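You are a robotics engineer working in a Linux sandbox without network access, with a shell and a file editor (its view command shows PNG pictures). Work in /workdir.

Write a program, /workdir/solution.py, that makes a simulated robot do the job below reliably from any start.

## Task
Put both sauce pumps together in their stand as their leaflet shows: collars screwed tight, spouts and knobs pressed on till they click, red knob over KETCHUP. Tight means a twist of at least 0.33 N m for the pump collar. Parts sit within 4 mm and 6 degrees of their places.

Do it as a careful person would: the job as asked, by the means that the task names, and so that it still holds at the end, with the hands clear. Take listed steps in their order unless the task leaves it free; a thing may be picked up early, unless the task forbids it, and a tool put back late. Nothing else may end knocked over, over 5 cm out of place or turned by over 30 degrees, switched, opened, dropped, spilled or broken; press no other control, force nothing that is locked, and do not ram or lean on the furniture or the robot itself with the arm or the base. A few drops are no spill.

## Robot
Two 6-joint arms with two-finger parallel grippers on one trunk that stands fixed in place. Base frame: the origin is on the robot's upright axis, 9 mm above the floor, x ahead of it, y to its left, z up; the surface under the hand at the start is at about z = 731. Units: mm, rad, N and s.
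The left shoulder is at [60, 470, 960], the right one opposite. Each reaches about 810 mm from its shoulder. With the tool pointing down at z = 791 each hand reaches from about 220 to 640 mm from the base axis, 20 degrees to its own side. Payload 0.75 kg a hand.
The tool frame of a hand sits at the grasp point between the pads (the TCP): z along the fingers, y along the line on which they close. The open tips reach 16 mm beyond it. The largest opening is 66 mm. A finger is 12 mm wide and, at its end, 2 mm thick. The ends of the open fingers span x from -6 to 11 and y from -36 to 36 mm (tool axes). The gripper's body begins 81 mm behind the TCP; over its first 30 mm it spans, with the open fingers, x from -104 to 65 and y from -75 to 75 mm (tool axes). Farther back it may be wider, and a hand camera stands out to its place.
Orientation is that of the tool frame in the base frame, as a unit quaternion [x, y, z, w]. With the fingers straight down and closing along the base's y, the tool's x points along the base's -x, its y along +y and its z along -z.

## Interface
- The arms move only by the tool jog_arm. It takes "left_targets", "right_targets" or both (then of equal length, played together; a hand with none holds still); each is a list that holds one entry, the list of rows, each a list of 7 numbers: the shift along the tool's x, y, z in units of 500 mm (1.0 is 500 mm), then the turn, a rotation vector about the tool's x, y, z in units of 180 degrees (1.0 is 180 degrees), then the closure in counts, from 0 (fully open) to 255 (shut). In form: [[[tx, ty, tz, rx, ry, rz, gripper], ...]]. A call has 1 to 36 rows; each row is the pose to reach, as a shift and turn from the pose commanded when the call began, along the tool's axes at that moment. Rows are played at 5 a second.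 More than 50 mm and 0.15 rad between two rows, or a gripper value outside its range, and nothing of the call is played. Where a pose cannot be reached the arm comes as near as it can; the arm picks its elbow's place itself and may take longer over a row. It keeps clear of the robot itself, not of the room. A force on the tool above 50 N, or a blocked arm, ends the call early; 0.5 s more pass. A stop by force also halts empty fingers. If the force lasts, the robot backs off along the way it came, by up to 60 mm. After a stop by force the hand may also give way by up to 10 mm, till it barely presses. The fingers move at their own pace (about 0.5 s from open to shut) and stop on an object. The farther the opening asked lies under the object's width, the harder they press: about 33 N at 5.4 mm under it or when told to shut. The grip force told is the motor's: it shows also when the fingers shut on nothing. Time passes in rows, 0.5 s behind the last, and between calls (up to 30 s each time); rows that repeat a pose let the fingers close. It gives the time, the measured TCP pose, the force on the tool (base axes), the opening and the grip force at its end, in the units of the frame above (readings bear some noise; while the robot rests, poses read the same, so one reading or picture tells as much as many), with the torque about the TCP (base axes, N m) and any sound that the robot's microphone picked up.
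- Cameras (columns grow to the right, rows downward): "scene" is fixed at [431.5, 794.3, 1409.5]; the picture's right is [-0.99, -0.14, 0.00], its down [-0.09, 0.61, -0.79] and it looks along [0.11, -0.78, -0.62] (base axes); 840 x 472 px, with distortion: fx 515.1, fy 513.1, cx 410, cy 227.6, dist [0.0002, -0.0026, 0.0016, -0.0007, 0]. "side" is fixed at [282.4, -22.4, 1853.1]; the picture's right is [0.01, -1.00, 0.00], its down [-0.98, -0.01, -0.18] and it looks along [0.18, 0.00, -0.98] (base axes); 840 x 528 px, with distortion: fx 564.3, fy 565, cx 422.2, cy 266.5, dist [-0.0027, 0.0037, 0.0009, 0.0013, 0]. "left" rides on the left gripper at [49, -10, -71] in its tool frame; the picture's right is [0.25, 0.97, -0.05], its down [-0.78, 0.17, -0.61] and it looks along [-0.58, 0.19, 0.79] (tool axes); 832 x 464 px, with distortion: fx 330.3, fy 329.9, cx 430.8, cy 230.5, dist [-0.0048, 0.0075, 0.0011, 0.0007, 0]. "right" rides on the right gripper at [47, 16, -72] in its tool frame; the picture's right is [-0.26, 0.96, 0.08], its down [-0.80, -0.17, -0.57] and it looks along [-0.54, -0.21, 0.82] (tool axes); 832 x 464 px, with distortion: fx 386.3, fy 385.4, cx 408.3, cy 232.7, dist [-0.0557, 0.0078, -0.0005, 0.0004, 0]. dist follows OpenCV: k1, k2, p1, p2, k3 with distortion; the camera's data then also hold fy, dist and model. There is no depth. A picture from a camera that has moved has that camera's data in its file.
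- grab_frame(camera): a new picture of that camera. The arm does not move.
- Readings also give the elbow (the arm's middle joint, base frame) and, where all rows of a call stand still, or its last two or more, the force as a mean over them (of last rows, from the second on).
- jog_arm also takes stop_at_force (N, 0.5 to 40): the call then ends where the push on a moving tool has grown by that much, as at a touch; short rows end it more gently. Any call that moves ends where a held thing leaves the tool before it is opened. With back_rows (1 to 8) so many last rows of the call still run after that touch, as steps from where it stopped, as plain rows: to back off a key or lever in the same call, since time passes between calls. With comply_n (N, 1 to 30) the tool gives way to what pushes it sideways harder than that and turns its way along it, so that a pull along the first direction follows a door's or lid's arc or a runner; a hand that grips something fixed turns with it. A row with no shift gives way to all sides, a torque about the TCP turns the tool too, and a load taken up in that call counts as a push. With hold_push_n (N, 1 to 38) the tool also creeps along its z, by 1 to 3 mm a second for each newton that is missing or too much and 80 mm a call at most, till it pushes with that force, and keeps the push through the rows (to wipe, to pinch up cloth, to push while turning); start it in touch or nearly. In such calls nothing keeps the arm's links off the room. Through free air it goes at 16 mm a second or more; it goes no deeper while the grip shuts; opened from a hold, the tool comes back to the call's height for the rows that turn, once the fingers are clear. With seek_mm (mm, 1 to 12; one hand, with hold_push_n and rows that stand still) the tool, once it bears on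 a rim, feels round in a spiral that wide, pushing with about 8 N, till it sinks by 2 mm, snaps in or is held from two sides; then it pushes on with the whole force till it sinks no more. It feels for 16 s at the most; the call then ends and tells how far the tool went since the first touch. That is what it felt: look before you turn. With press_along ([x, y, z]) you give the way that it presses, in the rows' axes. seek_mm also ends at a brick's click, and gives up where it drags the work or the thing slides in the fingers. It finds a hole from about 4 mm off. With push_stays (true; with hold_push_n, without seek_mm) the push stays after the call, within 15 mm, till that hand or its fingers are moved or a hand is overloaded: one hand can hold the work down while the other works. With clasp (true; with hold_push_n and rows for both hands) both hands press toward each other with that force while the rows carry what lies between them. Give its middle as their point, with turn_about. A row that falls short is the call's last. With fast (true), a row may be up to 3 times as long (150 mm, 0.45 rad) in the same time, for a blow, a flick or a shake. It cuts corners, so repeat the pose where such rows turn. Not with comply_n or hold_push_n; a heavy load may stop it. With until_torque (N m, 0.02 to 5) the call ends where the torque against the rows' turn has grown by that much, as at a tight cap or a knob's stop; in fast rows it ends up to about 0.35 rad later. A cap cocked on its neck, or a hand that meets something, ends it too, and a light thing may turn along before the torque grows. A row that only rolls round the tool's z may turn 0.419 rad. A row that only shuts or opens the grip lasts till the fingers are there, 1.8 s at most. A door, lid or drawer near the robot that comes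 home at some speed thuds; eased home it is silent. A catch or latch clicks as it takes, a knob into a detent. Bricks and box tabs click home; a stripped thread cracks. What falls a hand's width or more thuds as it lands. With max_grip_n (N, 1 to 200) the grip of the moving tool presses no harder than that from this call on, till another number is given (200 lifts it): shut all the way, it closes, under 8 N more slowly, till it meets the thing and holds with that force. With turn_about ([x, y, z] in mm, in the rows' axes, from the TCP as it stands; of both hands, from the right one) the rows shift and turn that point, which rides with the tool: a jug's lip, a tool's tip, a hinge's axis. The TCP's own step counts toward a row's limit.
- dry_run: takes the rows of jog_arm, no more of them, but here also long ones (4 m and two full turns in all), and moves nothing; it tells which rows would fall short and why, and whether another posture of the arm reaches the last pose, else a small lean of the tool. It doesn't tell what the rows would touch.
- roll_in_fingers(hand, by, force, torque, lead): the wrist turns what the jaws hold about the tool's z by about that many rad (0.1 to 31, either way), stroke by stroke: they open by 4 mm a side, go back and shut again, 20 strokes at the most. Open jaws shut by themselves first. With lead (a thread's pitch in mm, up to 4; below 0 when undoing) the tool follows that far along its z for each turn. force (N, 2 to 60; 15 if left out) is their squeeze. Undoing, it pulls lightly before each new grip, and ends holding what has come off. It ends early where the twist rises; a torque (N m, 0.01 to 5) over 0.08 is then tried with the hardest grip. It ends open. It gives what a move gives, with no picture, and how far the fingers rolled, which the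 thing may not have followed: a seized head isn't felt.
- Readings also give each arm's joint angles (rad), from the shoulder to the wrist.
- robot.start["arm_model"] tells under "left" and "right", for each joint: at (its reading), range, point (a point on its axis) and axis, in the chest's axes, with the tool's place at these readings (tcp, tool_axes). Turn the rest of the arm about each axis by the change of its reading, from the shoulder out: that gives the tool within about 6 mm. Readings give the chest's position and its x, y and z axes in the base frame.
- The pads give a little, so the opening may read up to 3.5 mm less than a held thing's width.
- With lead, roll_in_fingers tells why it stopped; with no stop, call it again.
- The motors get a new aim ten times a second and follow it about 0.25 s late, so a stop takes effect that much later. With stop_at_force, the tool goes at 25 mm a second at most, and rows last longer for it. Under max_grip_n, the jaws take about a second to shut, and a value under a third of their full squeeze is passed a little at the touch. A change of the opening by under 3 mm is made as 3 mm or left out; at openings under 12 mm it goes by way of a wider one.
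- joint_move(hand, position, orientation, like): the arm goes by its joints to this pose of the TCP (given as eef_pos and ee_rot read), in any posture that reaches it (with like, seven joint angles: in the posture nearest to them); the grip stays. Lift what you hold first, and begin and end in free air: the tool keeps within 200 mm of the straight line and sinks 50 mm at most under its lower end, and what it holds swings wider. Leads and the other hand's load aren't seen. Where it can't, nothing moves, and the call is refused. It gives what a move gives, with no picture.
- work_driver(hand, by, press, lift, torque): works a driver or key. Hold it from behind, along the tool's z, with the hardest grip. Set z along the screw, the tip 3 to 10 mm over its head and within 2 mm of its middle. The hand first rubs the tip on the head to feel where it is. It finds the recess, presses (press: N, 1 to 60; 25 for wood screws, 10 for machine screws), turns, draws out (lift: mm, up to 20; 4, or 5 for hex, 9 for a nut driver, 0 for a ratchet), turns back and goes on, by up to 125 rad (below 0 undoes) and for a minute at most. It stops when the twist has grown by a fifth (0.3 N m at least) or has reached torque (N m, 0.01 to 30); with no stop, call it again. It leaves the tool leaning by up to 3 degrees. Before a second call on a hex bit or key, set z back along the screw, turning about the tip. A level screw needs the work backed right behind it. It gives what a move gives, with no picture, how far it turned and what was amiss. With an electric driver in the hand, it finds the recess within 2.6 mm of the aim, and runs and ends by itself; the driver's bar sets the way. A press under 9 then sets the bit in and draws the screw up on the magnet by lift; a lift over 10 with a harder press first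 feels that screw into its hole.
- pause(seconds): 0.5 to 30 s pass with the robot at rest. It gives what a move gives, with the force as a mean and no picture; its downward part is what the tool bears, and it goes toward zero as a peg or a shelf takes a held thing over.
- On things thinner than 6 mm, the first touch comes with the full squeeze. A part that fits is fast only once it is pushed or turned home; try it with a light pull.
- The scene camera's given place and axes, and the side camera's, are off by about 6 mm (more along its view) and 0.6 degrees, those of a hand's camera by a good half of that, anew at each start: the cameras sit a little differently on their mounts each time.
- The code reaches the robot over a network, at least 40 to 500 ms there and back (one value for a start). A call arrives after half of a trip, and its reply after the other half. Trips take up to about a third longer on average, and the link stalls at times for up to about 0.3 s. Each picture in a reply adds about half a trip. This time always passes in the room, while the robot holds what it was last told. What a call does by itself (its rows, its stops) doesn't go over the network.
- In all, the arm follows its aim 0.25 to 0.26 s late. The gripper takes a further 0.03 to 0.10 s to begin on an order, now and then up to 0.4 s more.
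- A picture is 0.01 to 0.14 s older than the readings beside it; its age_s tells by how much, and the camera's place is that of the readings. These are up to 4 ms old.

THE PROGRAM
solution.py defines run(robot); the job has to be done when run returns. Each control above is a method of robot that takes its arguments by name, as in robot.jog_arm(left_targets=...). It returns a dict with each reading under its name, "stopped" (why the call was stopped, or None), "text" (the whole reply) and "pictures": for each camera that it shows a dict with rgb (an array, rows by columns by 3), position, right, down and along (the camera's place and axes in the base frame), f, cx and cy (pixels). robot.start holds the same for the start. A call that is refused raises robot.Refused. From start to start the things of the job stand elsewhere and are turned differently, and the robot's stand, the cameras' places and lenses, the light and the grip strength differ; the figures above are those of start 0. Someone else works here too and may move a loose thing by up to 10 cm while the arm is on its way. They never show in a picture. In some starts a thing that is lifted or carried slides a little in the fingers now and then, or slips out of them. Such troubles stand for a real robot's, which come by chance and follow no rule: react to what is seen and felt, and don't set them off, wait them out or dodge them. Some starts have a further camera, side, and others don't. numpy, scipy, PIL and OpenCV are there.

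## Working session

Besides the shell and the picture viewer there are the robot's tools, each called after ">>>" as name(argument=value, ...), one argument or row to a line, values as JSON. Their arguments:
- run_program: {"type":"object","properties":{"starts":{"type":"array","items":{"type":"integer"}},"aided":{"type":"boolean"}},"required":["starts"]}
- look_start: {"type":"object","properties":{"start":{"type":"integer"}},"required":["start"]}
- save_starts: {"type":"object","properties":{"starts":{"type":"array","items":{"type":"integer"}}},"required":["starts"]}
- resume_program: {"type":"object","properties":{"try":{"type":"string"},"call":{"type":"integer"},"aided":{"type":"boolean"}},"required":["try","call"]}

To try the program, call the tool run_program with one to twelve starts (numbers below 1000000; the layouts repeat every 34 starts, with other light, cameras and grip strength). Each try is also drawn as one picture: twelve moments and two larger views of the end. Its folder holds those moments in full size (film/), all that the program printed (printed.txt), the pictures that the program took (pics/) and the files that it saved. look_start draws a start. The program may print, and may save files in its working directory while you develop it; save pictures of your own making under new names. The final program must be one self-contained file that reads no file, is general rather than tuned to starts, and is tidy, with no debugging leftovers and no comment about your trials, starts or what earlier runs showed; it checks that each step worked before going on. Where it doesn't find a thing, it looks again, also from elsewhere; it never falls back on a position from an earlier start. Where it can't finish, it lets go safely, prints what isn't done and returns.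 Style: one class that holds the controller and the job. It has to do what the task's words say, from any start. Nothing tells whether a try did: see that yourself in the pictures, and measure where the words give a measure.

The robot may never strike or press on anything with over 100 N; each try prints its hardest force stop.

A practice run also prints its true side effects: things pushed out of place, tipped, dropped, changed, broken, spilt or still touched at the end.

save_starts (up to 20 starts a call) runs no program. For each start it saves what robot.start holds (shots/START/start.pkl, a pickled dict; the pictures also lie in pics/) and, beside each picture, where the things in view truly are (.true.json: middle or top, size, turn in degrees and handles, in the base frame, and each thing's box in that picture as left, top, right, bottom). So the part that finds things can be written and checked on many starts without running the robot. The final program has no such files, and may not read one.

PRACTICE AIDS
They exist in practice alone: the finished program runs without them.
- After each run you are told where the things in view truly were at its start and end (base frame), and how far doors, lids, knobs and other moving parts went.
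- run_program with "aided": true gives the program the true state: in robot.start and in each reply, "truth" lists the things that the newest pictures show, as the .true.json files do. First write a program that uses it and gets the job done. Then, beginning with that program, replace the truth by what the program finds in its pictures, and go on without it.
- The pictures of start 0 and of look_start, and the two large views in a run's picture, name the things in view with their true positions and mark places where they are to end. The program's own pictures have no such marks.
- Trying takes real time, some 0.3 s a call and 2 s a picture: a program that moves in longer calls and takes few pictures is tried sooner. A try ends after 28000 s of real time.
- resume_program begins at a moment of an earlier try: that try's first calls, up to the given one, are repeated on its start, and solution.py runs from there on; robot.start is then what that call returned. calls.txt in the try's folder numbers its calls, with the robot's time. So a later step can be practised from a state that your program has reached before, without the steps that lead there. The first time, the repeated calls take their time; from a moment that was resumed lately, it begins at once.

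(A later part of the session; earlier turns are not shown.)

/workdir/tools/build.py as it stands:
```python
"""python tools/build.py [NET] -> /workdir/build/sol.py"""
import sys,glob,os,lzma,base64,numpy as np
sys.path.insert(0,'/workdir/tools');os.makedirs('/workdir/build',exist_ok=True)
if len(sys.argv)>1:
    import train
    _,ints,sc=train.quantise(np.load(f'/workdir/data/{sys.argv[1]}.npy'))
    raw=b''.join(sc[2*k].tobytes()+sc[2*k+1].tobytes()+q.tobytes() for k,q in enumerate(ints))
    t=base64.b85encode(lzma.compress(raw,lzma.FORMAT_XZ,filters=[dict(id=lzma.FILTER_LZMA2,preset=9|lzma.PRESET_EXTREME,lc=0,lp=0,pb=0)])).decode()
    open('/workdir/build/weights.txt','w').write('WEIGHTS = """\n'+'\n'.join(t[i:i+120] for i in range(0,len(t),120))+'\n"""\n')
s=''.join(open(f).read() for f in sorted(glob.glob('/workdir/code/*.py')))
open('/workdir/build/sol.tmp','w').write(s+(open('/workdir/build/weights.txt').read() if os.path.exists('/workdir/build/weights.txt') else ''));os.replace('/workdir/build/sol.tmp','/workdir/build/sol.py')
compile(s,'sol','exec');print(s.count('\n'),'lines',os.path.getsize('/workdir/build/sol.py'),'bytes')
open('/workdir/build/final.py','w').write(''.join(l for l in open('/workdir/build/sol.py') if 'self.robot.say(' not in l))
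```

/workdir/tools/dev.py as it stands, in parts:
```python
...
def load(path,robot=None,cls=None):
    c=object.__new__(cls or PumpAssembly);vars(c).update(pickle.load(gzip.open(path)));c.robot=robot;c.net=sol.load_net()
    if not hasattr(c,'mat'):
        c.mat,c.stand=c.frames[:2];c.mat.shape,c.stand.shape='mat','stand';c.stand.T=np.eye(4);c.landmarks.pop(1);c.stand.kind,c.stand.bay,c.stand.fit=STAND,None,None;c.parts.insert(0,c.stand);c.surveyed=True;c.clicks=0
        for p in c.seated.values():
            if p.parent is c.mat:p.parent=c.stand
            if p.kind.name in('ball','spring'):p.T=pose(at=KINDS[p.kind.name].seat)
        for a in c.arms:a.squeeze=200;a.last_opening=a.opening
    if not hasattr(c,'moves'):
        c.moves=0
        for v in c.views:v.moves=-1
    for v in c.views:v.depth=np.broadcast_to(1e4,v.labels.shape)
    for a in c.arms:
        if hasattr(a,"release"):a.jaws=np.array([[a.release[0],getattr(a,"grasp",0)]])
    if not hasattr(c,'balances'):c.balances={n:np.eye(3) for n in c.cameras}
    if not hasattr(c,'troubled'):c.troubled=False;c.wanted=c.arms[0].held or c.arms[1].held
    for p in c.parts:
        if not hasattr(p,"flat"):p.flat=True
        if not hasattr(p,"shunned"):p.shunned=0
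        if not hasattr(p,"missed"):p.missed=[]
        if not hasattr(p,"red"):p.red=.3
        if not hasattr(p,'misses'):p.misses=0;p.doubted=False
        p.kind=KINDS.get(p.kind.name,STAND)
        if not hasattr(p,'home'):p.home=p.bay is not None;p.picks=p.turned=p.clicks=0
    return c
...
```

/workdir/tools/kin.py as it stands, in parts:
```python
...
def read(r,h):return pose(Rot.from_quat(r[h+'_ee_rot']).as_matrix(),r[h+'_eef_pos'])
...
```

```bash
cd /workdir && sed -n 1,440p code/h_job.py
```

```text
    # ---------------------------------------------------------------------------------------------- finding

    def find_stand(self, pictures):
        """Places the stand by the pictures, then each camera by the stand."""
        tops = []
        for picture in pictures.values():
            view, C = develop(self.net, picture), camera_pose(picture)
            rays = rays_through(view, *np.nonzero((view.labels == L.rim) | (view.labels == L.well))) @ C[:3, :3].T
            points = C[:3, 3] + rays * (830 - C[2, 3]) / rays[:, 2:]
            tops.append(points[self.random.random(len(rays)) < (norm(points - C[:3, 3]) / view.focal / 2) ** 2])
        tops = np.concatenate(tops)
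        tops = tops[norm(tops[:, :2]) < 900]
        if len(tops) < 50:
            return False
        self.mat.T = pose(at=np.median(tops, 0) - 80 * Z)
        self.loosen(self.mat, (.03, .03, 5, 20, 20, 10))
        return any([self.take_in({name: pictures[name]}) for name in sorted(pictures, reverse=True)])

    def look_from(self, arms, point, rise, nearest):
        """Takes a view of a point with the first of some hands that can get one."""
        for arm in arms:
            if self.watch(arm, point, rise=rise, nearest=nearest):
                return self.look(arm.hand)

    def look_round(self, arm):
        """Takes views of a hand's side of the table, and behind the stand once it is known what stands in the way."""
        for x, y, z in ((-170, 70, 30), (10, 190, 30), (-160, 300, 30), (-20, 380, 30), (85, 50, 8))[:4 + self.surveyed]:
            self.look_from([arm], apply(self.mat.T, (x, y * SIDE[arm.hand], z)), 35 + z, 160 + 4 * z)

    def survey(self):
        """Finds the stand and all the parts."""
        if not self.find_stand(self.pictures(*self.cameras)):
            for arm in self.arms:
                self.drive(arm, joint_line([self.angles(arm), self.angles(arm) - [0, .1, 0, 0, .1, 0]]))
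            raise RuntimeError("the stand is not to be seen")
        for arm in self.arms:
            self.look_round(arm)
        for kind in sorted(KINDS.values(), key=lambda kind: -kind.shape.radius):
            for _ in kind.bays:
                self.find(self.add_part(kind, np.zeros(6)), self.views)
        self.ketchup = max((1, -1), key=lambda side: self.redness(self.stand, L.ketchup, side))
        self.surveyed = True
        return True

    def seek(self, part):
        """Looks for a part round its last place, all over the table and closely at each hint; tells whether it plainly shows."""
        def by_distance(T):
            return sorted(self.arms, key=lambda arm: norm(self.in_world(self.mat, T)[:3, 3] - arm.shoulder))

        def fit_near(T, distance=160 + 1.3 * part.kind.shape.radius):
            (near, far), point = by_distance(T), apply(self.in_world(self.mat, T), part.kind.shape.middle)
            self.look_from([near, far], point, 65, distance)
            if self.find(part, self.views[-1:]):
                point = apply(self.pose_of(part), part.kind.shape.middle)
                self.look_from([far, near], point, 40, 160 + part.kind.shape.radius)
                self.find(part, self.views[-2:])
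            return part.fit

        was, part.known, part.doubted, self.views = part.T, False, False, []
        self.look(*(name for name in self.cameras if name not in HANDS))
        if fit_near(was, 300) > PLAIN:
            return True
        for arm in [None] + by_distance(was):
            if arm:
                self.look_round(arm)
            if self.find(part, self.views) > PLAIN:
                return fit_near(part.T) > PLAIN or self.find(part, self.views) > PLAIN
            part.known = False
            hints = [poses[0] for poses in self.guesses(part.kind, self.views) if len(poses)]
            if any(fit_near(T) for T in hints[:2]):
                return part.fit > PLAIN
        return self.find(part, self.views) > PLAIN

    # --------------------------------------------------------------------------------------------- handling

    def surround(self, arm, part, holds, number):
        """Brings the fingers round a part for one of its grips; gives the tool's pose."""
        jaws = holds.jaws[[number]]
        planned = self.holds(arm, part, self.pose_of(part)[None], self.grips_of(holds)[[number]], jaws, 35)[1][0, 0]
        part.missed += [planned] * (part.bay is None)
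        return self.approach(arm, part, planned, jaws)

    def approach(self, arm, part, planned, jaws):
        """Takes the tool to a planned pose at a part, as corrected by what the hand's camera sees; gives that pose."""
        kind, grip = part.kind, inverse(self.pose_of(part)) @ planned
        (arm.opening, arm.grasp), arm.jaws = jaws[0] * self.scale, jaws
        self.make_room(arm, self.reach(arm, planned[None], np.zeros(6))[0])
        self.travel(arm, self.reach(arm, backed(planned, 45), np.zeros(6))[0])
        for back in (16, 0):
            if part.bay is None:
                self.lay(part, 1 + back / 8)
            else:
                self.stir(part)
            part.known = self.inspect(part, arm.hand) or part.bay is not None
            tool = nearest_like(kind, self.pose_of(part), planned @ inverse(grip), self.scale) @ grip
            if not part.known or span(tool, planned, 50) > 9:
                if part.bay is None:
                    self.lay(part, 2)
                    part.known = part.known and part.flat
                raise RuntimeError(f"the {kind.name} has moved")
            free = np.isfinite(self.crowding(tool[None], jaws, self.obstacles(part), np.interp(part.misses, [1, 3], [1, 1.6]))[0])
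            if not (free and self.close_in(arm, backed(tool, back), 1.3 + back / 12)):
                raise RuntimeError(f"the way to the {kind.name} is blocked")
        return tool

    def pick(self, arm, part, number):
        """Takes a part with one of its grips and lifts it."""
        tool = self.surround(arm, part, part.kind.holds, number)
        slip = gap(np.eye(4), inverse(self.pose_of(arm.tool)) @ tool) * [0, 1, 0, 1, 0, 1]
        self.open_to(arm, 0)
        arm.held, arm.tries, part.parent = part, 0, arm.tool
        part.T = nudged(np.eye(4), slip) @ inverse(self.grips_of(part.kind.holds)[number])
        self.loosen(part, (1.3, 4, 1.3, 1.3, .6, 1.3))
        self.check_grip(arm)
        self.glide(arm, shifted(tool, 35 * Z))
        self.get_clear(arm, -3)
        self.check_held(arm, arm.hand)

    def grips_well(self, arm):
        return max(arm.grasp - 5, .6) < arm.width < arm.grasp + 3

    def check_grip(self, arm):
        if not self.grips_well(arm):
            raise RuntimeError(f"the {arm.held.kind.name} is not in the grip")

    def check_held(self, arm, *cameras):
        self.check_grip(arm)
        was = inverse(arm.held.T)
        if not self.inspect(arm.held, *cameras) or norm((inverse(arm.held.T) - was)[:3, 3]) > 15:
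            raise RuntimeError(f"the {arm.held.kind.name} has slid in the grip")

    def withdraw(self, arm):
        """Opens the hand and draws it back, more flatly than it came if that leaves more room."""
        arm.held, arm.squeeze = None, FULL_SQUEEZE
        self.open_to(arm, max(arm.jaws[0, 0] * self.scale, arm.width + 4))
        ways = {rise: backed(self.pose_of(arm.tool), np.arange(10, 43, 4)[:, None], rise) for rise in (1, .6, .25)}
        merits = {rise: self.room(way, self.load(arm), self.obstacles(), 5).min() + 2 * rise
                  - 9 * (self.reach(arm, way[-1])[1] < -.05) for rise, way in ways.items()}
        self.robot.say("rise", max(merits, key=merits.get), np.array(list(merits.values())))
        self.glide(arm, ways[max(merits, key=merits.get)][-1])

    def get_clear(self, arm, wanted):
        """Draws a hand back, or straight up if it holds a part, until it has the room that is wanted."""
        here = self.pose_of(arm.tool)
        ways = np.array([shifted(here, by * Z) if arm.held else backed(here, by / 2) for by in range(0, 101, 20)])
        room = self.room(ways, self.load(arm), self.obstacles(), 40).min(0).clip(None, wanted)
        best = (room - 99 * (self.reach(arm, ways)[1] < -.05)).argmax()
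        if best:
            self.glide(arm, ways[best])

    def carry(self, arm, places, height):
        """Takes the held part to so many mm over the best of some places; gives its pose there and the arm's postures."""
        part = arm.held
        costs, tools = self.holds(arm, part, places, inverse(part.T)[None], arm.jaws, height, lenient=True)
        if not np.isfinite(costs.min()):
            raise RuntimeError(f"the {part.kind.name} sits badly in the hand")
        may_roll = (places[:, 2, 2] < .9) & (part.kind.turns == ROUND)
        tool = tools[(costs[:, 0] + 10 * may_roll).argmin(), 0]
        postures = self.reach(arm, shifted(tool, np.outer([height, height / 2, 0], Z)), np.zeros(6))[0]
        self.make_room(arm, postures)
        self.travel(arm, postures[0])
        self.blur(part, SLIDING)
        self.check_grip(arm)
        return tool @ part.T, postures

    def set_down(self, arm, spots):
        """Lays the held part down on the best of some spots; the hand rises out of the way of a part that is to topple."""
        part, kind = arm.held, arm.held.kind
        spot = self.carry(arm, spots, 26)[0]
        if kind.name == "spout" and spot[2, 2] > .9:
            holder = self.landmarks[4 if self.in_frame(self.mat, spot)[1, 3] > 0 else 9]
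            self.lower_in(arm, Record(kind=kind, bay=0, host=holder, T=self.in_frame(self.mat, spot)))
        else:
            self.inspect(part, arm.hand)
            self.close_in(arm, nearest_like(kind, spot, self.pose_of(part), self.scale) @ inverse(part.T), 2, 6)
        self.hang(part, self.mat, (3, 3, 3, 2, 2, 2))
        self.withdraw(arm)
        if (kind.rests[:, 2, :3] @ spot[2, :3]).max() < .95:
            part.known = False
            return self.glide(arm, shifted(self.pose_of(arm.tool), 1.2 * kind.shape.radius * Z), 7)
        part.known = self.inspect(part, arm.hand) and arm.tries < 3
        self.lay(part, 1)

    def recover(self):
        """After trouble, lets go of what the hands do not hold well and draws them out of tight places."""
        self.troubled = True
        for arm in self.arms:
            part, here = arm.held, self.pose_of(arm.tool)
            if part and not self.grips_well(arm):
                if arm.width > 1.2 and here[2, 3] > self.mat.T[2, 3] + 25 and self.inspect(part, arm.hand):
                    arm.grasp = arm.width
                else:
                    self.hang(part, self.mat, np.zeros(6))
                    part.T, part.known, arm.held = shifted(part.T, -part.T[2, 3] * Z), False, None
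            if arm.opening == 0 and not arm.held:
                self.withdraw(arm)
            else:
                self.get_clear(arm, 8)

    # ------------------------------------------------------------------------------------------- assembling

    def berth(self, kind, bay):
        """Where a kind of part belongs in a bay: the part that takes it, and its pose there."""
        return Record(kind=kind, bay=bay, host=self.seated.get((kind.host, bay), self.stand), T=pose(at=kind.seat * [1, bay, 1]))

    def over(self, berth, height=0):
        """The pose of a part on its way in, so many mm over its berth.

        High up, a collar goes by the top of the plunger. The grate leans, to leave room for a finger at the stand's wall.
        """
        kind, aside = berth.kind, np.zeros(3)
        T = self.in_world(berth.host, shifted(berth.T, kind.mouth * Z))
        T = pose(aligning(T[:3, 2], self.mat.T[:3, 2]) @ T[:3, :3], T[:3, 3])
        if kind.name == "collar":
            top = self.in_world(self.seated["plunger", berth.bay], pose(at=73 * Z))
            aside = (inverse(T) @ top)[:3, 3] * [1, 1, 0] * np.interp(height, [24, 34], [0, 1])
        T = T @ pose(at=aside + (height - kind.mouth) * self.scale * Z)
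        return T @ swung(np.eye(4), about(Y, -20 * DEG), -21.5 * self.scale * X) if kind.name == "grate" else T

    def stir(self, frame):
        """Allows for the play of a seated part and of those that it sits in."""
        while frame is not self.mat:
            rocking = .1 * (frame.parent is not self.mat)
            self.blur(frame, (rocking, rocking, .5, .5, .5, rocking))
            frame = frame.parent

    def onlookers(self, arm, point, postures, rise=30):
        """The cameras for an arm's work at a point: its own, and the other hand's if that can be brought to bear."""
        watched = norm(point - arm.other.shoulder) < 900 and self.watch(arm.other, point, postures, rise)
        return [arm.hand, arm.other.hand] if watched else [arm.hand]

    def lower_in(self, arm, berth):
        """Lines the held part up over a berth and lowers it in, a push fit only into the mouth; gives the cameras used.

        A single camera judges distance poorly, so further attempts then aim nearer to it and farther from it.
        """
        part, kind, tight = arm.held, berth.kind, berth.bay and berth.kind.force

        def goal(height):
            return nearest_like(kind, shifted(self.over(berth, height), aside), planned @ part.T, self.scale)

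        def tool_at(height):
            return goal(height) @ inverse(part.T)

        def miss(height):
            return gap(self.pose_of(part), goal(height))[3:]

        def has_entered(height):
            self.blur(part, SLIDING)
            self.check_held(arm, *cameras)
            return apply(self.pose_of(part) - goal(height), kind.shape.V[kind.shape.V[:, 2] < 2])[:, 2].max() < 3.3

        def coax(height):
            self.wiggle(arm, shifted(self.pose_of(arm.tool), miss(height).clip(-5, 5)))
            if tight and miss(height)[2] < -1.5:
                self.press(arm, shifted(self.pose_of(arm.tool), miss(height)), kind.force)

        def enter(mouth, attempt):
            sight = unit((self.pose_of(part) - self.pose_of(self.cameras[arm.hand]))[:3, 3] * [1, 1, 0])
            aside[:] = sight * ((0, -4, 4)[attempt] * (len(cameras) == 1) + (kind.name == "grate"))
            for _ in range(3):
                self.close_in(arm, tool_at(mouth + 4), 1)
                held_up = miss(mouth + 4)[2] < -8
                self.check_held(arm, *cameras)
                if held_up and miss(mouth + 4)[2] < -8:
                    raise RuntimeError(f"something lies in the way of the {kind.name}")
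                if norm(miss(mouth + 4)[:2]) < 1.2:
                    break
            height = max(mouth - 7, kind.drop)
            self.glide(arm, tool_at(height), 3)
            if miss(height)[2] > -3.5 and (kind.name == "ball" or mouth < 11 and attempt or has_entered(height)):
                return True
            coax(height)
            return has_entered(height)

        def sink(height):
            for wiggles in range(3):
                if wiggles:
                    self.wiggle(arm, tool_at(height + max(-miss(height)[2] - 5, 0)))
                if self.close_in(arm, tool_at(height), 2, 7):
                    break
            if norm(miss(height)[:2]) > 5:
                raise RuntimeError(f"the {kind.name} is pushed aside")

        place, postures = self.carry(arm, self.over(berth, kind.drop)[None], kind.mouth - kind.drop + 14)
        planned, aside = place @ inverse(part.T), np.zeros(3)
        cameras = self.onlookers(arm, self.over(berth, kind.mouth)[:3, 3], postures, 30 if berth.bay else 55)
        self.stir(berth.host)
        self.check_held(arm, *cameras)
        for mouth in (kind.mouth - 23, 22.3) if kind.name == "collar" else (kind.mouth,):
            if not any(enter(mouth, attempt) for attempt in range(3)):
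                raise RuntimeError(f"the {kind.name} does not go in")
        if not tight:
            for height in [mouth - 20] * (mouth - kind.drop > 40) + [kind.drop]:
                sink(height)
        return cameras

    def insert(self, arm, berth):
        """Puts the held part in; a push fit is pressed at least hard enough to stay."""
        part, kind = arm.held, berth.kind
        part.clicked = False
        cameras = self.lower_in(arm, berth)
        way, arm.held = gap(self.pose_of(part), self.over(berth, kind.drop))[3:], None
        self.seat(part, berth, self.in_frame(berth.host, self.pose_of(part)))
        self.loosen(part, (1.5, 1.5, 2, 1, 1, 3))
        tool = self.point_ahead(arm, part, cameras)
        part.T = shifted(berth.T, kind.drop * Z * (kind.proud > 3))
        self.loosen(part, (2, 2, 3, 1, 1, 3))
        if kind.force:
            self.press(arm, shifted(tool, way), kind.force)
        self.set_upright(arm, part, cameras)
        self.withdraw(arm)
        self.check_seat(part, *cameras)

    def point_ahead(self, arm, part, cameras):
        """Turns a spout that the hand holds in its socket to the front; gives the tool's pose that also sets it upright."""
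        tool = self.pose_of(arm.tool)
        for _ in range(3 * (part.kind.name == "spout")):
            self.blur(part, (1.5, 1.5, 4, .3, .3, .5))
            self.inspect(part, *cameras)
            W = self.pose_of(part)
            off = np.mean([heading(self.in_frame(frame, W)) for frame in (part.parent, self.stand)])
            righting = about(Z, -off) @ aligning(W[:3, 2], self.pose_of(part.parent)[:3, 2])
            tool = swung(self.pose_of(arm.tool), righting, apply(W, 7 * Z))
            self.robot.say("point_ahead", round(off / DEG, 1), gap(np.eye(4), part.T)[:2] / DEG, part.fit)
            if abs(off) < 1.5 * DEG:
                break
            self.glide(arm, tool, 2)
            part.T = pose(at=part.T[:3, 3])
        return tool

    def set_upright(self, arm, part, cameras):
        """Draws the rod of a plunger over the middle of its barrel, while a push keeps the barrel from tipping."""
        tool, aside = self.pose_of(arm.tool), np.zeros(3)
        for _ in range(4 * (part.kind.name == "plunger")):
            self.stir(part.parent)
            self.blur(part, (2, 2, 0, .3, .3, 2))
            self.inspect(part, *cameras)
            lean = (self.pose_of(part) - self.mat.T)[:3, 2]
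            self.robot.say("set_upright", lean / DEG, part.fit)
            if norm(lean) < 2 * DEG:
                break
            aside = np.clip(aside - 52 * lean, -8, 8)
            for force in (14, 0):
                self.glide(arm, shifted(tool, aside), 2, -force * Z)

    def seat(self, part, berth, T):
        part.T, part.parent, part.bay, part.known = T, berth.host, berth.bay, True
        self.seated[berth.kind.name, berth.bay] = part

    def pose_in(self, berth, part):
        """The pose of a part in the host of a berth, if it lies there; else None.

        An upright plunger that seems to cut through the wall of the barrel can only be in its bore.
        """
        kind = berth.kind
        T = nearest_like(kind, self.in_frame(berth.host, self.pose_of(part)), berth.T)
        if kind.name == "plunger" and T[2, 2] > .95 and 3 < norm(T[:2, 3]) < 18:
            T = pose(at=T[2, 3] * Z)
        level = pose(at=min(kind.mouth, 2 * kind.shape.middle[2]) * Z * (not kind.pushes))
        miss = gap(berth.T @ level, T @ level)
        self.robot.say("pose_in", kind.name, miss / ([DEG] * 3 + [1] * 3), part.fit)
        straight = norm(miss[:2]) < (16 if kind.proud > 3 else 4) * DEG and abs(miss[2]) < (20 if kind.proud > 3 else 6) * DEG
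        return T if straight and norm(miss[3:5]) < (3.4 if kind.name == "pan" else 4.5) and -6 < miss[5] < kind.proud else None

    def check_seat(self, part, *cameras):
        """Makes sure that a part lies in its berth; what is hidden in the barrel must not show anywhere near."""
        kind, berth = part.kind, self.berth(part.kind, part.bay)
        self.stir(berth.host)
        shows, views = self.inspect(part, *cameras), self.views[-len(cameras):]
        if shows and kind.name == "plunger":
            self.gauge(part, views)
        if kind.name in HIDDEN:
            astray = self.find(part, views) > PLAIN and norm((self.pose_of(part) - self.over(berth, kind.mouth))[:3, 3]) < 150
            T = self.pose_in(berth, part) if astray else berth.T
        else:
            T = self.pose_in(berth, part) if shows or self.find(part, views) else None
        if T is None and not part.clicked:
            self.hang(part, self.mat, (2, 2, 2, 1, 1, 1))
            self.seated.pop((kind.name, part.bay)).bay = None
            raise RuntimeError(f"the {kind.name} is not in its place")
        part.T, part.parent, part.known = berth.T if T is None else T, berth.host, True
        part.home = {"plunger": part.T[2, 3] - kind.seat[2] < 2, "collar": False}.get(kind.name, not kind.pushes or part.clicked)

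    def keep_track(self, part, camera):
        """Looks at a seated part, and follows it if it plainly shows close by instead."""
        self.inspect(part, camera)
        host, was, belief = part.parent, self.pose_of(part), self.belief()
        if part.fit is None or part.fit > PLAIN:
            return
        if self.find(part, self.views[-1:]) > PLAIN and norm((self.pose_of(part) - was)[:3, 3]) < 45:
            self.hang(part, host, (2, 2, 2, 1, 1, 1))
        else:
            self.believe(belief)
            part.parent, part.known = host, True

    def press(self, arm, home, most):
        """Pushes the tool down to a pose, harder whenever it is held up, until a click is heard or the push is at its most."""
        def height():
            return (self.pose_of(arm.tool) - home)[2, 3]

        force = 3
        while not self.wanted.clicked and height() > 0 and force <= most:
            was = height()
            self.glide(arm, shifted(home, (was - 3) * Z), 3, -force * Z)
            force += 4 * (was - height() < 2)
        easing = np.outer(np.r_[force - 8:0:-5, 0, 0], -Z)
        self.drive(arm, self.trace(arm, [shifted(home, height() * Z)] * len(easing)), easing)

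    def push_home(self, part):
        """Presses a push fit that has been put in: a plunger down on its spring, the others until they click."""
        kind, pushes = part.kind, part.kind.pushes
        places = np.array([self.pose_of(part), self.over(self.berth(kind, part.bay), -5)])
        costs = [self.holds(arm, part, places, self.grips_of(pushes), pushes.jaws, 35)[0] for arm in self.arms]
        costs = [(now + then.clip(None, 30)) / 2 + pushes.costs for now, then in costs]
        if not np.isfinite(np.min(costs)):
            raise RuntimeError(f"the {kind.name} cannot be reached")
        hand, number = np.unravel_index(np.argmin(costs), np.shape(costs))
        arm = self.arms[hand]
        tool, cameras = self.surround(arm, part, pushes, number), [arm.hand]
        if arm.grasp:
            cameras = self.onlookers(arm, apply(tool, TIPS) - 8 * Z, self.reach(arm, np.array([tool, backed(tool, 42)]))[0])
        self.open_to(arm, 0)
        if arm.grasp and not self.grips_well(arm):
            raise RuntimeError(f"the {kind.name} is not in the grip")
        tool = self.point_ahead(arm, part, cameras)
        proud = part.T[2, 3] - kind.seat[2]
        self.press(arm, shifted(tool, -(proud + 8) * Z), 43)
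        if kind.name == "plunger":
            part.T = shifted(part.T, max((self.pose_of(arm.tool) - tool)[2, 3], -proud) * Z)
        self.set_upright(arm, part, cameras)
        self.withdraw(arm)
        self.loosen(part, (2, 2, 2, .7, .7, 3))
        self.check_seat(part, *cameras)

    def widest_swing(self, collar):
        """The arm, the grip and the first and last azimuth of the widest swing round a collar's axis."""
        axis, found = pose(at=self.over(self.berth(collar.kind, collar.bay), 4)[:3, 3]), []
        for arm, (tips, *_) in itertools.product(self.arms, grips((0, 0, 15), 0, tilts=range(20, 91, 5), beyond=10, play=0)):
            grip = stretched(tips, self.scale) @ pose(at=-TIPS)
```

```bash
cd /workdir && sed -n 440,780p code/h_job.py
```

```text
            grip = stretched(tips, self.scale) @ pose(at=-TIPS)
            azimuths = np.arctan2(*(axis[:3, 3] - arm.shoulder)[1::-1]) + np.arange(70, -71, -4) * DEG
            tools = axis @ pose(about(Z, azimuths)) @ grip
            q, margin = self.reach(arm, tools, BENT)
            room = self.room(shifted(tools, -4 * Z), hand_balls(58 * self.scale), self.obstacles(collar), 9).min(0)
            ends = np.flatnonzero(np.diff(np.r_[False, (margin > .02) & (q[:, 4] > .27) & (room > 2), False]))
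            found += [(b - a + q[a:b, 4].min(), Record(arm=arm, grip=grip, first=azimuths[a], last=azimuths[b - 1]))
                      for a, b in ends.reshape(-1, 2) if b - a > 4]
        if not found:
            raise RuntimeError("the collar cannot be reached")
        return max(found, key=lambda swing: swing[0])[1]

    def screw(self, collar):
        """Turns a collar down, stroke by stroke, until it is tight.

        It is run down with so light a grip that the fingers slide at the thread's end, before the stand would turn along.
        When it resists or sinks no more, the full grip turns it by small steps and the twist is read after each.
        The hand bears down all the while, as the lid lies loose on its jar.
        """
        swing, pivot, lid = self.widest_swing(collar), self.pose_of(collar)[:3, 3], collar.parent
        arm, first, last, berth = swing.arm, swing.first, swing.last, self.berth(lid.kind, lid.bay)

        def tool_at(azimuth):
            return pose(about(Z, azimuth), pivot) @ swing.grip

        def height():
            return collar.T[2, 3] - collar.kind.seat[2]

        def shut(squeeze):
            if arm.opening:
                self.drive(arm, [self.angles(arm)])
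                arm.squeeze = squeeze
                self.open_to(arm, 0)

        def sweep(start, end, squeeze=0):
            tools = tool_at(start + (end - start) * eased(abs(end - start) / .115))
            if squeeze:
                shut(squeeze)
                sunk = min((self.pose_of(arm.tool) - tools[0])[2, 3], 0)
                self.drive(arm, self.trace(arm, shifted(tools, sunk * Z)), -.3 * min(squeeze, 20) * Z)
                self.robot.say("sweep", round((end - start) / DEG), squeeze, round(sunk, 1), arm.moment[2], arm.force, arm.width, gap(tool_at(end), self.pose_of(arm.tool))[2:] / ([DEG] + [1] * 3))
            else:
                arm.opening, arm.squeeze = 58 * self.scale, FULL_SQUEEZE
                self.drive(arm, self.trace(arm, tools))
            return arm.moment[2]

        def wrench(start):
            twists = []
            while start > last and len(twists) < 12:
                twists.append(sweep(start, start - 2.5 * DEG, FULL_SQUEEZE))
                start -= 2.5 * DEG
                runs_free = len(twists) > 2 and max(twists[-4:]) < .22
                if runs_free or twists[-1] > VERY_TIGHT or sum(twist > TIGHT for twist in twists) > 3:
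                    break
            return start, max(twists) > VERY_TIGHT or sum(twist > TIGHT for twist in twists) > 1

        def put_lid_back():
            move = self.over(berth) @ inverse(self.pose_of(lid))
            pivot[:], start = self.pose_of(collar)[:3, 3], np.clip(middle - heading(move) / 2, last, first)
            sweep(first, start)
            shut(FULL_SQUEEZE)
            tool, lid.T = move @ self.pose_of(arm.tool), berth.T
            self.loosen(lid, (2, 2, 3, 2, 2, 3))
            self.close_in(arm, shifted(tool, (lid.kind.mouth + 2) * Z), 1.3, 5)
            self.wiggle(arm, shifted(tool, -4 * Z))
            self.open_to(arm, 58 * self.scale)
            self.keep_track(lid, arm.hand)
            pivot[:] = self.pose_of(collar)[:3, 3]
            sweep(start + heading(move), first)

        arm.opening, arm.jaws = 58 * self.scale, np.array([[58, 48.6]])
        middle = np.clip(np.arctan2(*(pivot - arm.shoulder)[1::-1]), last + 15 * DEG, first - 10 * DEG)
        self.make_room(arm, self.reach(arm, tool_at(np.linspace(first, last, 5)), BENT)[0])
        self.travel(arm, self.reach(arm, backed(tool_at(middle), 30), BENT)[0])
        self.look(arm.hand)
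        pivot, azimuth, turned, heights, stalled, tight = self.pose_of(collar)[:3, 3], middle, 0, {}, False, False
        self.close_in(arm, tool_at(middle), 1.3)
        while turned < 10 * np.pi and not tight:
            heights[turned] = height()
            if height() < 2.2:
                first, last = min(first, middle + 36 * DEG), max(last, middle - 30 * DEG)
            sweep(azimuth, first)
            if lid.fit is not None and lid.fit < PLAIN:
                self.keep_track(lid, arm.hand)
            if self.pose_in(berth, lid) is None:
                put_lid_back()
            twist = sweep(first, last, 24 if stalled else 20 if height() > 4 else 12)
            azimuth, turned = last, turned + first - last
            strain = twist + norm(gap(tool_at(last), self.pose_of(arm.tool))[3:5]) / 30
            self.stir(lid)
            self.loosen(collar, (1, 1, 0, .5, .5, 1.2))
            self.look(arm.hand)
            pivot[2] = self.pose_of(collar)[2, 3]
            stalled = any(turned - then > 2.5 and was - height() < .45 for then, was in heights.items())
            self.robot.say("collar", round(turned / 2 / np.pi, 2), collar.T[:3, 3] - collar.kind.seat, self.pose_of(collar)[:3, 3] - pivot, collar.fit, lid.fit, "stand", self.stand.T[:2, 3], round(heading(self.stand.T) / DEG, 1))
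            if height() < 3 and (stalled or strain > .17 + .06 * height()):
                sweep(last, middle + 10 * DEG)
                azimuth, tight = wrench(middle + 10 * DEG)
        self.withdraw(arm)
        self.loosen(self.stand, (0, 0, 2, 3, 3, 0), .5)
        self.loosen(collar, (1.5, 1.5, 0, .7, .7, 2))
        self.check_seat(collar, arm.hand)
        collar.home = tight and height() < 3 and self.pose_in(berth, lid) is not None

    def choose(self, berth):
        """The loose part for a berth: one that already lies on it, else the one on its side, or the knob in its colour.

        A ball or spring that was lost right over the barrel and shows nowhere has fallen in.
        """
        def distance(part):
            return norm((self.pose_of(part) - self.over(berth))[:2, 3])

        def merit(part):
            if berth.kind.name == "knob":
                return (part.red if part.known else .3) * berth.bay * self.ketchup
            return part.known, distance(part) < 50, part.T[1, 3] * berth.bay

        parts = self.loose(berth.kind.name)
        for part in parts:
            if not part.known:
                may_be_in = berth.kind.name in HIDDEN and distance(part) < 12
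                if not self.seek(part) and may_be_in:
                    part.T, part.known = self.in_frame(self.mat, self.over(berth)), True
        part = max(parts, key=merit)
        if not part.known or any(other.picks and not other.known for other in parts):
            raise RuntimeError(f"the {berth.kind.name} is not to be seen")
        return part

    def neighbour(self, part, poses, within):
        """The other loose part that comes nearest to a part at some poses, if within so many mm."""
        others = [other for other in self.parts[1:] if other.parent is self.mat and other.known and other is not part
                  and other.misses < 2 and other.picks < 5]
        gaps = [self.clearance(part, poses, [(other.shape, self.pose_of(other), self.scale)], within) for other in others]
        return others[np.argmin(gaps)] if min(gaps, default=within) < within else None

    def in_the_way(self, part, berth):
        return self.neighbour(part, np.array([self.over(berth, height) for height in (0, berth.kind.mouth)]), 8)

    def hindrance(self, part, goals, cost):
        """A loose part, if any, without which it costs far less to take a part to one of some poses."""
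        other = self.neighbour(part, np.r_[self.pose_of(part)[None], goals[:1]], 70)
        if not other:
            return None
        other.known = False
        found = other if self.plan(part, goals, 6).cost < min(cost - 15, 60) else self.hindrance(part, goals, cost)
        other.known = True
        return found

    def nudge(self, part, points, ways):
        """Pushes a part with the shut fingers by the first of some ways, each through a point, that a hand can go."""
        azimuth, tilt, roll, rise = np.mgrid[-120:121:20, 10:51:8, -90:91:20, 0:4:3.5].reshape(4, -1)
        leans = pose(tool_axes(azimuth * DEG, tilt * DEG) @ about(Z, roll * DEG), np.outer(rise, Z)) @ pose(at=-TIPS)
        shut = np.zeros((len(leans), 2))
        for point, way in zip(points, ways * [1, 1, 0]):
            short = np.full(len(leans), 150.)
            for _ in range(15):
                tools = shifted(leans, point - np.outer(short, unit(way)))
                room = self.room(tools, hand_balls(0), [(part.shape, self.pose_of(part), self.scale)], 30).min(0)
                short -= room - 2
            way = way + 2 * unit(way)
            costs = ([self.strain(arm, tools, 35) for arm in self.arms] + np.where(short > 0, short / 2 + rise, np.inf)
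                     + self.crowding(tools, shut, self.obstacles(), lenient=True)
                     + self.crowding(shifted(tools, way), shut, self.obstacles(part)))
            if np.isfinite(costs.min()):
                hand, number = np.unravel_index(costs.argmin(), costs.shape)
                self.push_along(self.arms[hand], self.approach(self.arms[hand], part, tools[number], shut[:1]), way)
                part.known = False
                return True
        return False

    def push_along(self, arm, tool, way):
        """Moves the tool on against a light load, but not against a jam, and then draws it back."""
        lag = np.zeros(3)
        for share in np.linspace(0, 1, int(norm(way) / 15) + 2)[1:].repeat(2):
            if norm(lag) < 10:
                lag = self.glide(arm, shifted(tool, share * way + lag), 3)[3:]
        self.glide(arm, backed(shifted(self.pose_of(arm.tool), -3 * unit(way)), 42))

    def edge_in(self, part):
        """Nudges a grate that lies on the rim of its pan toward its place, first by its sides and then by its ends.

        If it is hooked over a wall, or if that has not helped, it is pushed out lengthwise so that a hand can take its end.
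        """
        home = self.in_world(self.seated["pan", 0], pose(at=part.kind.seat))
        W = nearest_like(part.kind, self.pose_of(part), home)
        faces, aside = np.array([X, X, -X, -X, Y, -Y]), np.outer([45, -45, 45, -45, 0, 0], Y)
        points, outward = (faces * (21.5, 94.5, 0) + aside + 11 * Z) * self.scale, faces @ W[:3, :3].T
        out = (apply(W - home, (points + aside) * [1, 1, 0]) * outward * [1, 1, 0]).sum(1)
        urge = np.r_[out[:4] + 99 * (out[:4] > 2.5), out[4:] * (out[:4].max() < 6)]
        if part.misses > 5 or abs(out[:2].mean()) > 5:
            urge, out = np.repeat([0, 9], [4, 2]) * (-38 < out) * (out < 0), out + 50
        worst = [k for k in np.argsort(-urge) if urge[k] > 1.5]
        return self.nudge(part, apply(W, points[worst]), -outward[worst] * out[worst, None])

    def shove(self, part):
        """Nudges a part that no grip can take toward more room, and rather toward the robot and away from the stand."""
        W, length = self.pose_of(part), 20 + part.kind.shape.radius / 3
        ways = about(Z, np.arange(12) * 30 * DEG) @ self.mat.T[:3, 0]
        things = [thing for thing in self.obstacles(part) if thing[0] != "ground"]
        room = [sum(self.clearance(part, shifted(W, share * length * way + 4 * Z)[None], things, 40)
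                    for share in (.3, .6, 1, 2)) for way in ways]
        wish = 10 * (unit((W - self.mat.T)[:3, 3]) - X)
        best = np.argsort(self.random.normal(0, min(10 * part.misses - 18, 40), len(ways)) - ways @ wish - room)[:7]
        return self.nudge(part, [apply(W, part.kind.shape.middle)] * len(best), ways[best] * length)

    def take(self, part, goals):
        """Picks a part up with the grip that suits its way to one of some poses, or else what hinders that."""
        part.picks, part.misses = part.picks + 1, part.misses + 1
        plan, tipped = self.plan(part, goals, 2 + 2 * part.picks), None
        other = plan.cost > 30 and self.hindrance(part, goals, plan.cost)
        if other:
            return self.take(other, self.spots(other))
        if not np.isfinite(plan.cost) and part.T[2, 2] < .6:
            tipped = self.spots(part, tipped=True)
            plan = self.plan(part, tipped, 99)
        on_pan = part.shape == "grate" and part.T[2, 2] > .9 and (np.abs(part.T[:2, 3] - TRAY_X * X[:2]) < (18, 90)).all()
        if plan.cost > 18 and on_pan and ("pan", 0) in self.seated and self.edge_in(part):
            return None
        if (part.misses % 5 == 0 or part.misses > 1 and not np.isfinite(plan.cost)) and self.shove(part):
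            return None
        if not np.isfinite(plan.cost):
            part.known = False
            raise RuntimeError(f"the {part.kind.name} cannot be reached")
        plan.arm.spots = tipped if plan.spot is None else plan.spot[None]
        widths = part.kind.holds.jaws[:, 1]
        part.shunned += (part.misses > 1) * 3 * ((widths == widths[plan.grip]) + self.random.random(len(widths)))
        self.pick(plan.arm, part, plan.grip)
        part.misses, part.missed, part.shunned = 0, [], 0

    def fetch(self, berth):
        """Picks up the part for a berth, unless it turns out to lie there; first, what lies in the way."""
        part, kind = self.choose(berth), berth.kind
        T, self.wanted = self.pose_in(berth, part), part
        if T is not None:
            part.home = kind.proud < 3
            return self.seat(part, berth, T)
        for other in self.parts[1:]:
            if self.troubled and other.doubted and other.bay is None and other is not part:
                self.seek(other)
        self.troubled = False
        other = self.in_the_way(part, berth) or part.misses > 2 and self.neighbour(part, self.pose_of(part)[None], 35)
        return self.take(other, self.spots(other)) if other else self.take(part, self.over(berth, kind.drop)[None])

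    def loose(self, name):
        return [part for part in self.parts if part.shape == name and part.bay is None]

    def free_ball(self):
        """One step toward getting a ball out from behind the stand, where no hand reaches; tells whether none is there.

        It is nudged along with the foot of a barrel, which can be done only until the lids are on.
        """
        arm = max(self.arms, key=lambda arm: bool(arm.held))
        for part in self.loose("ball") + self.loose("barrel"):
            if not part.known:
                self.persist(3, self.seek, part)
        ball = next((ball for ball in self.loose("ball") if ball.known and ball.T[0, 3] > 55 and abs(ball.T[1, 3]) < 128), None)
        if arm.held and (not ball or arm.held.shape != "barrel" or arm.spots is not None or arm.tries > 2):
            arm.tries += 1
            return self.set_down(arm, self.spots(arm.held) if arm.spots is None or arm.tries > 2 else arm.spots)
        if not ball:
            return True
        way = unit((np.array([85, np.copysign(170, ball.T[1, 3]), 0]) - ball.T[:3, 3]) * [1, 1, 0])
        start, end = (self.in_world(self.mat, pose(at=np.maximum(ball.T[:3, 3] + by * way, (78, -999, 5.5)))) for by in (-32, 5))
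        if not arm.held:
            return self.take(min(self.loose("barrel"), key=lambda part: (part.misses, norm(part.T[:3, 3] - ball.T[:3, 3]))), start[None])
        arm.tries += 1
        place, postures = self.carry(arm, start[None], 45)
        cameras = self.onlookers(arm, self.pose_of(ball)[:3, 3] + 8 * Z, postures, 40)
        self.check_held(arm, *cameras)
        tool = nearest_like(arm.held.kind, place, self.pose_of(arm.held)) @ inverse(arm.held.T)
        self.close_in(arm, tool, 1.5, 7)
        self.glide(arm, shifted(tool, (end - start)[:3, 3]), 2.5)
        self.glide(arm, shifted(tool, 45 * Z))
        arm.tries = 0
        self.look(*self.cameras)
        self.find(ball, self.views[-len(self.cameras):])
        return False

    def advance(self, berth):
        """One step toward having a part home in a berth, from the state that things are in; tells whether it is home."""
        kind, key = berth.kind, (berth.kind.name, berth.bay)
        part, place = self.seated.get(key), self.over(berth, kind.mouth)[:3, 3]
        arm = min(self.arms, key=lambda arm: (not arm.held, norm(place - arm.shoulder)))
        if arm.held:
            arm.tries += 1
            if arm.tries > 2 or arm.held is not self.wanted or self.in_the_way(arm.held, berth):
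                self.set_down(arm, self.spots(arm.held))
            elif arm.spots is None:
                self.insert(arm, berth)
            else:
                self.set_down(arm, arm.spots)
        elif not part:
            self.fetch(berth)
        elif kind.name == "collar":
            self.screw(part)
        elif kind.pushes and not part.clicked:
            self.push_home(part)
        elif self.watch(arm, place, rise=50):
            self.check_seat(part, arm.hand)
        return key in self.seated and self.seated[key].home

    def leave(self):
        """Lays down what the hands still hold and takes them clear."""
        for arm in self.arms:
            if arm.held:
                self.set_down(arm, self.spots(arm.held))
            self.park(arm)
        return True

    def persist(self, times, step, *arguments):
        """Repeats a step until it tells that it is done, clearing up after each trouble, unless the same one keeps coming."""
        troubles, met = (RuntimeError, ValueError, IndexError, self.robot.Refused), []
        for _ in range(times):
            try:
                if step(*arguments):
                    return True
            except troubles as trouble:
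                print("Trouble:", str(trouble)[:80])
                with contextlib.suppress(*troubles):
                    self.recover()
                met.append(str(trouble))
                if met.count(met[-1]) > 9:
                    break
        return False

    def steps(self):
        """The kinds of part and their bays, in the leaflet's order."""
        return [(kind, bay) for kind in KINDS.values() for bay in sorted(kind.bays, key=lambda bay: bay * self.mat.T[1, 3])]

    def put_in(self, kind, bay):
        if kind.name == "lid" and len(self.loose("lid")) == 2:
            self.persist(24, self.free_ball)
        return self.persist(30, self.advance, self.berth(kind, bay))

    def run(self):
        ready = self.persist(4, self.survey)
        left = list(itertools.dropwhile(lambda step: ready and self.put_in(*step), self.steps()))
        if ready and not self.persist(4, self.leave):
            print("The hands could not be taken clear.")
        print("Not done: " + ", ".join(kind.name for kind, _ in left) if left else "Both pumps are put together.")
```

```bash
cd /workdir && . tools/env.sh && python - <<'E'
s=open('tools/dev.py').read()
s=s.replace("""        if not hasattr(p,"flat"):p.flat=True\n""","""        if not hasattr(p,"flat"):p.flat=True\n        if not hasattr(p,"clicked"):p.clicked=False\n""")
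open('tools/dev.py','w').write(s)
E
python tools/build.py && echo '{"minutes":85,"patience":240}' > dev.json && cat tools/env.sh && time mock_ 040_294 5 | tail -30; cat solution.py; df -h /workdir | tail -1
```

```text
2307 lines 687158 bytes
. /workdir/tools/glenv.sh
export LP_NUM_THREADS=0 OPENBLAS_NUM_THREADS=1 MALLOC_MMAP_THRESHOLD_=1000000000 MALLOC_TRIM_THRESHOLD_=1000000000
bgrun(){ python -c "import subprocess,sys;subprocess.Popen(sys.argv[2:],stdout=open(sys.argv[1],'w'),stderr=subprocess.STDOUT,stdin=subprocess.DEVNULL,start_new_session=True,preexec_fn=lambda:__import__('os').nice(15))" "$@"; }
waittrain(){ for i in $(seq 1 114); do pgrep -f "python3.13 tools/train.py" >/dev/null || break; sleep 5; done; }
train2(){ rm -f /dev/shm/n*.bin; bgrun /tmp/train11.log python tools/train.py "$@"; sleep 3; bgrun /tmp/train12.log python tools/train.py "$@"; }
export PYTHONPATH=$PYTHONPATH:/workdir/tools:/workdir/build
tr_(){ awk -v a=$2 -v b=$3 '$1>=a && $1<=b' $(python -c "import view;print(view.folder('$1'))")/trace.txt | grep -v " trace \|  -> (\[" | sed -E 's/ +/ /g;s/\[ /[/g;s/^ ?([0-9]+) [0-9.]+/\1/;s/ \([0-9.]+s\)//;s/ left / L /;s/ right / R /' | cut -c1-${4:-150}; }
ts_(){ tr_ $1 $2 $3 200 | grep -v "^[0-9]* travel\|^[0-9]* watch\|^[0-9]* find .* 0.00 \|^[0-9]* approach \| withdraw \|^[0-9]* -> \|^[0-9]* carry\|^[0-9]* choose" | awk '/glide/{sub(/\] \[[^]]*\] F/,"] F");sub(/Mz [^ ]* /,"")} {print}' | cut -c1-${4:-130}; }
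mock_(){ for n in "$@"; do echo "$n: $(python tools/mock.py $n 2>&1 | uniq -c | tr -s ' ' | sed 's/^ 1 //;s/Both pumps.*/OK/' | tr '\n' ' ' | cut -c1-260)"; done; }
040_294: alone:pan alone:spout OK calls 384 time 1016 plans spout:16 | picks 23 hindr 
5:  2 alone:ball alone:spout OK calls 381 time 985 plans | picks 23 hindr 
import sys
sys.path[:0] = ['/workdir/tools']


def run(robot):
    import dev
    dev.run(robot)
/dev/vda        252G   21G   61G  26% /
real	0m32.216s
user	0m31.452s
sys	0m0.177s
```

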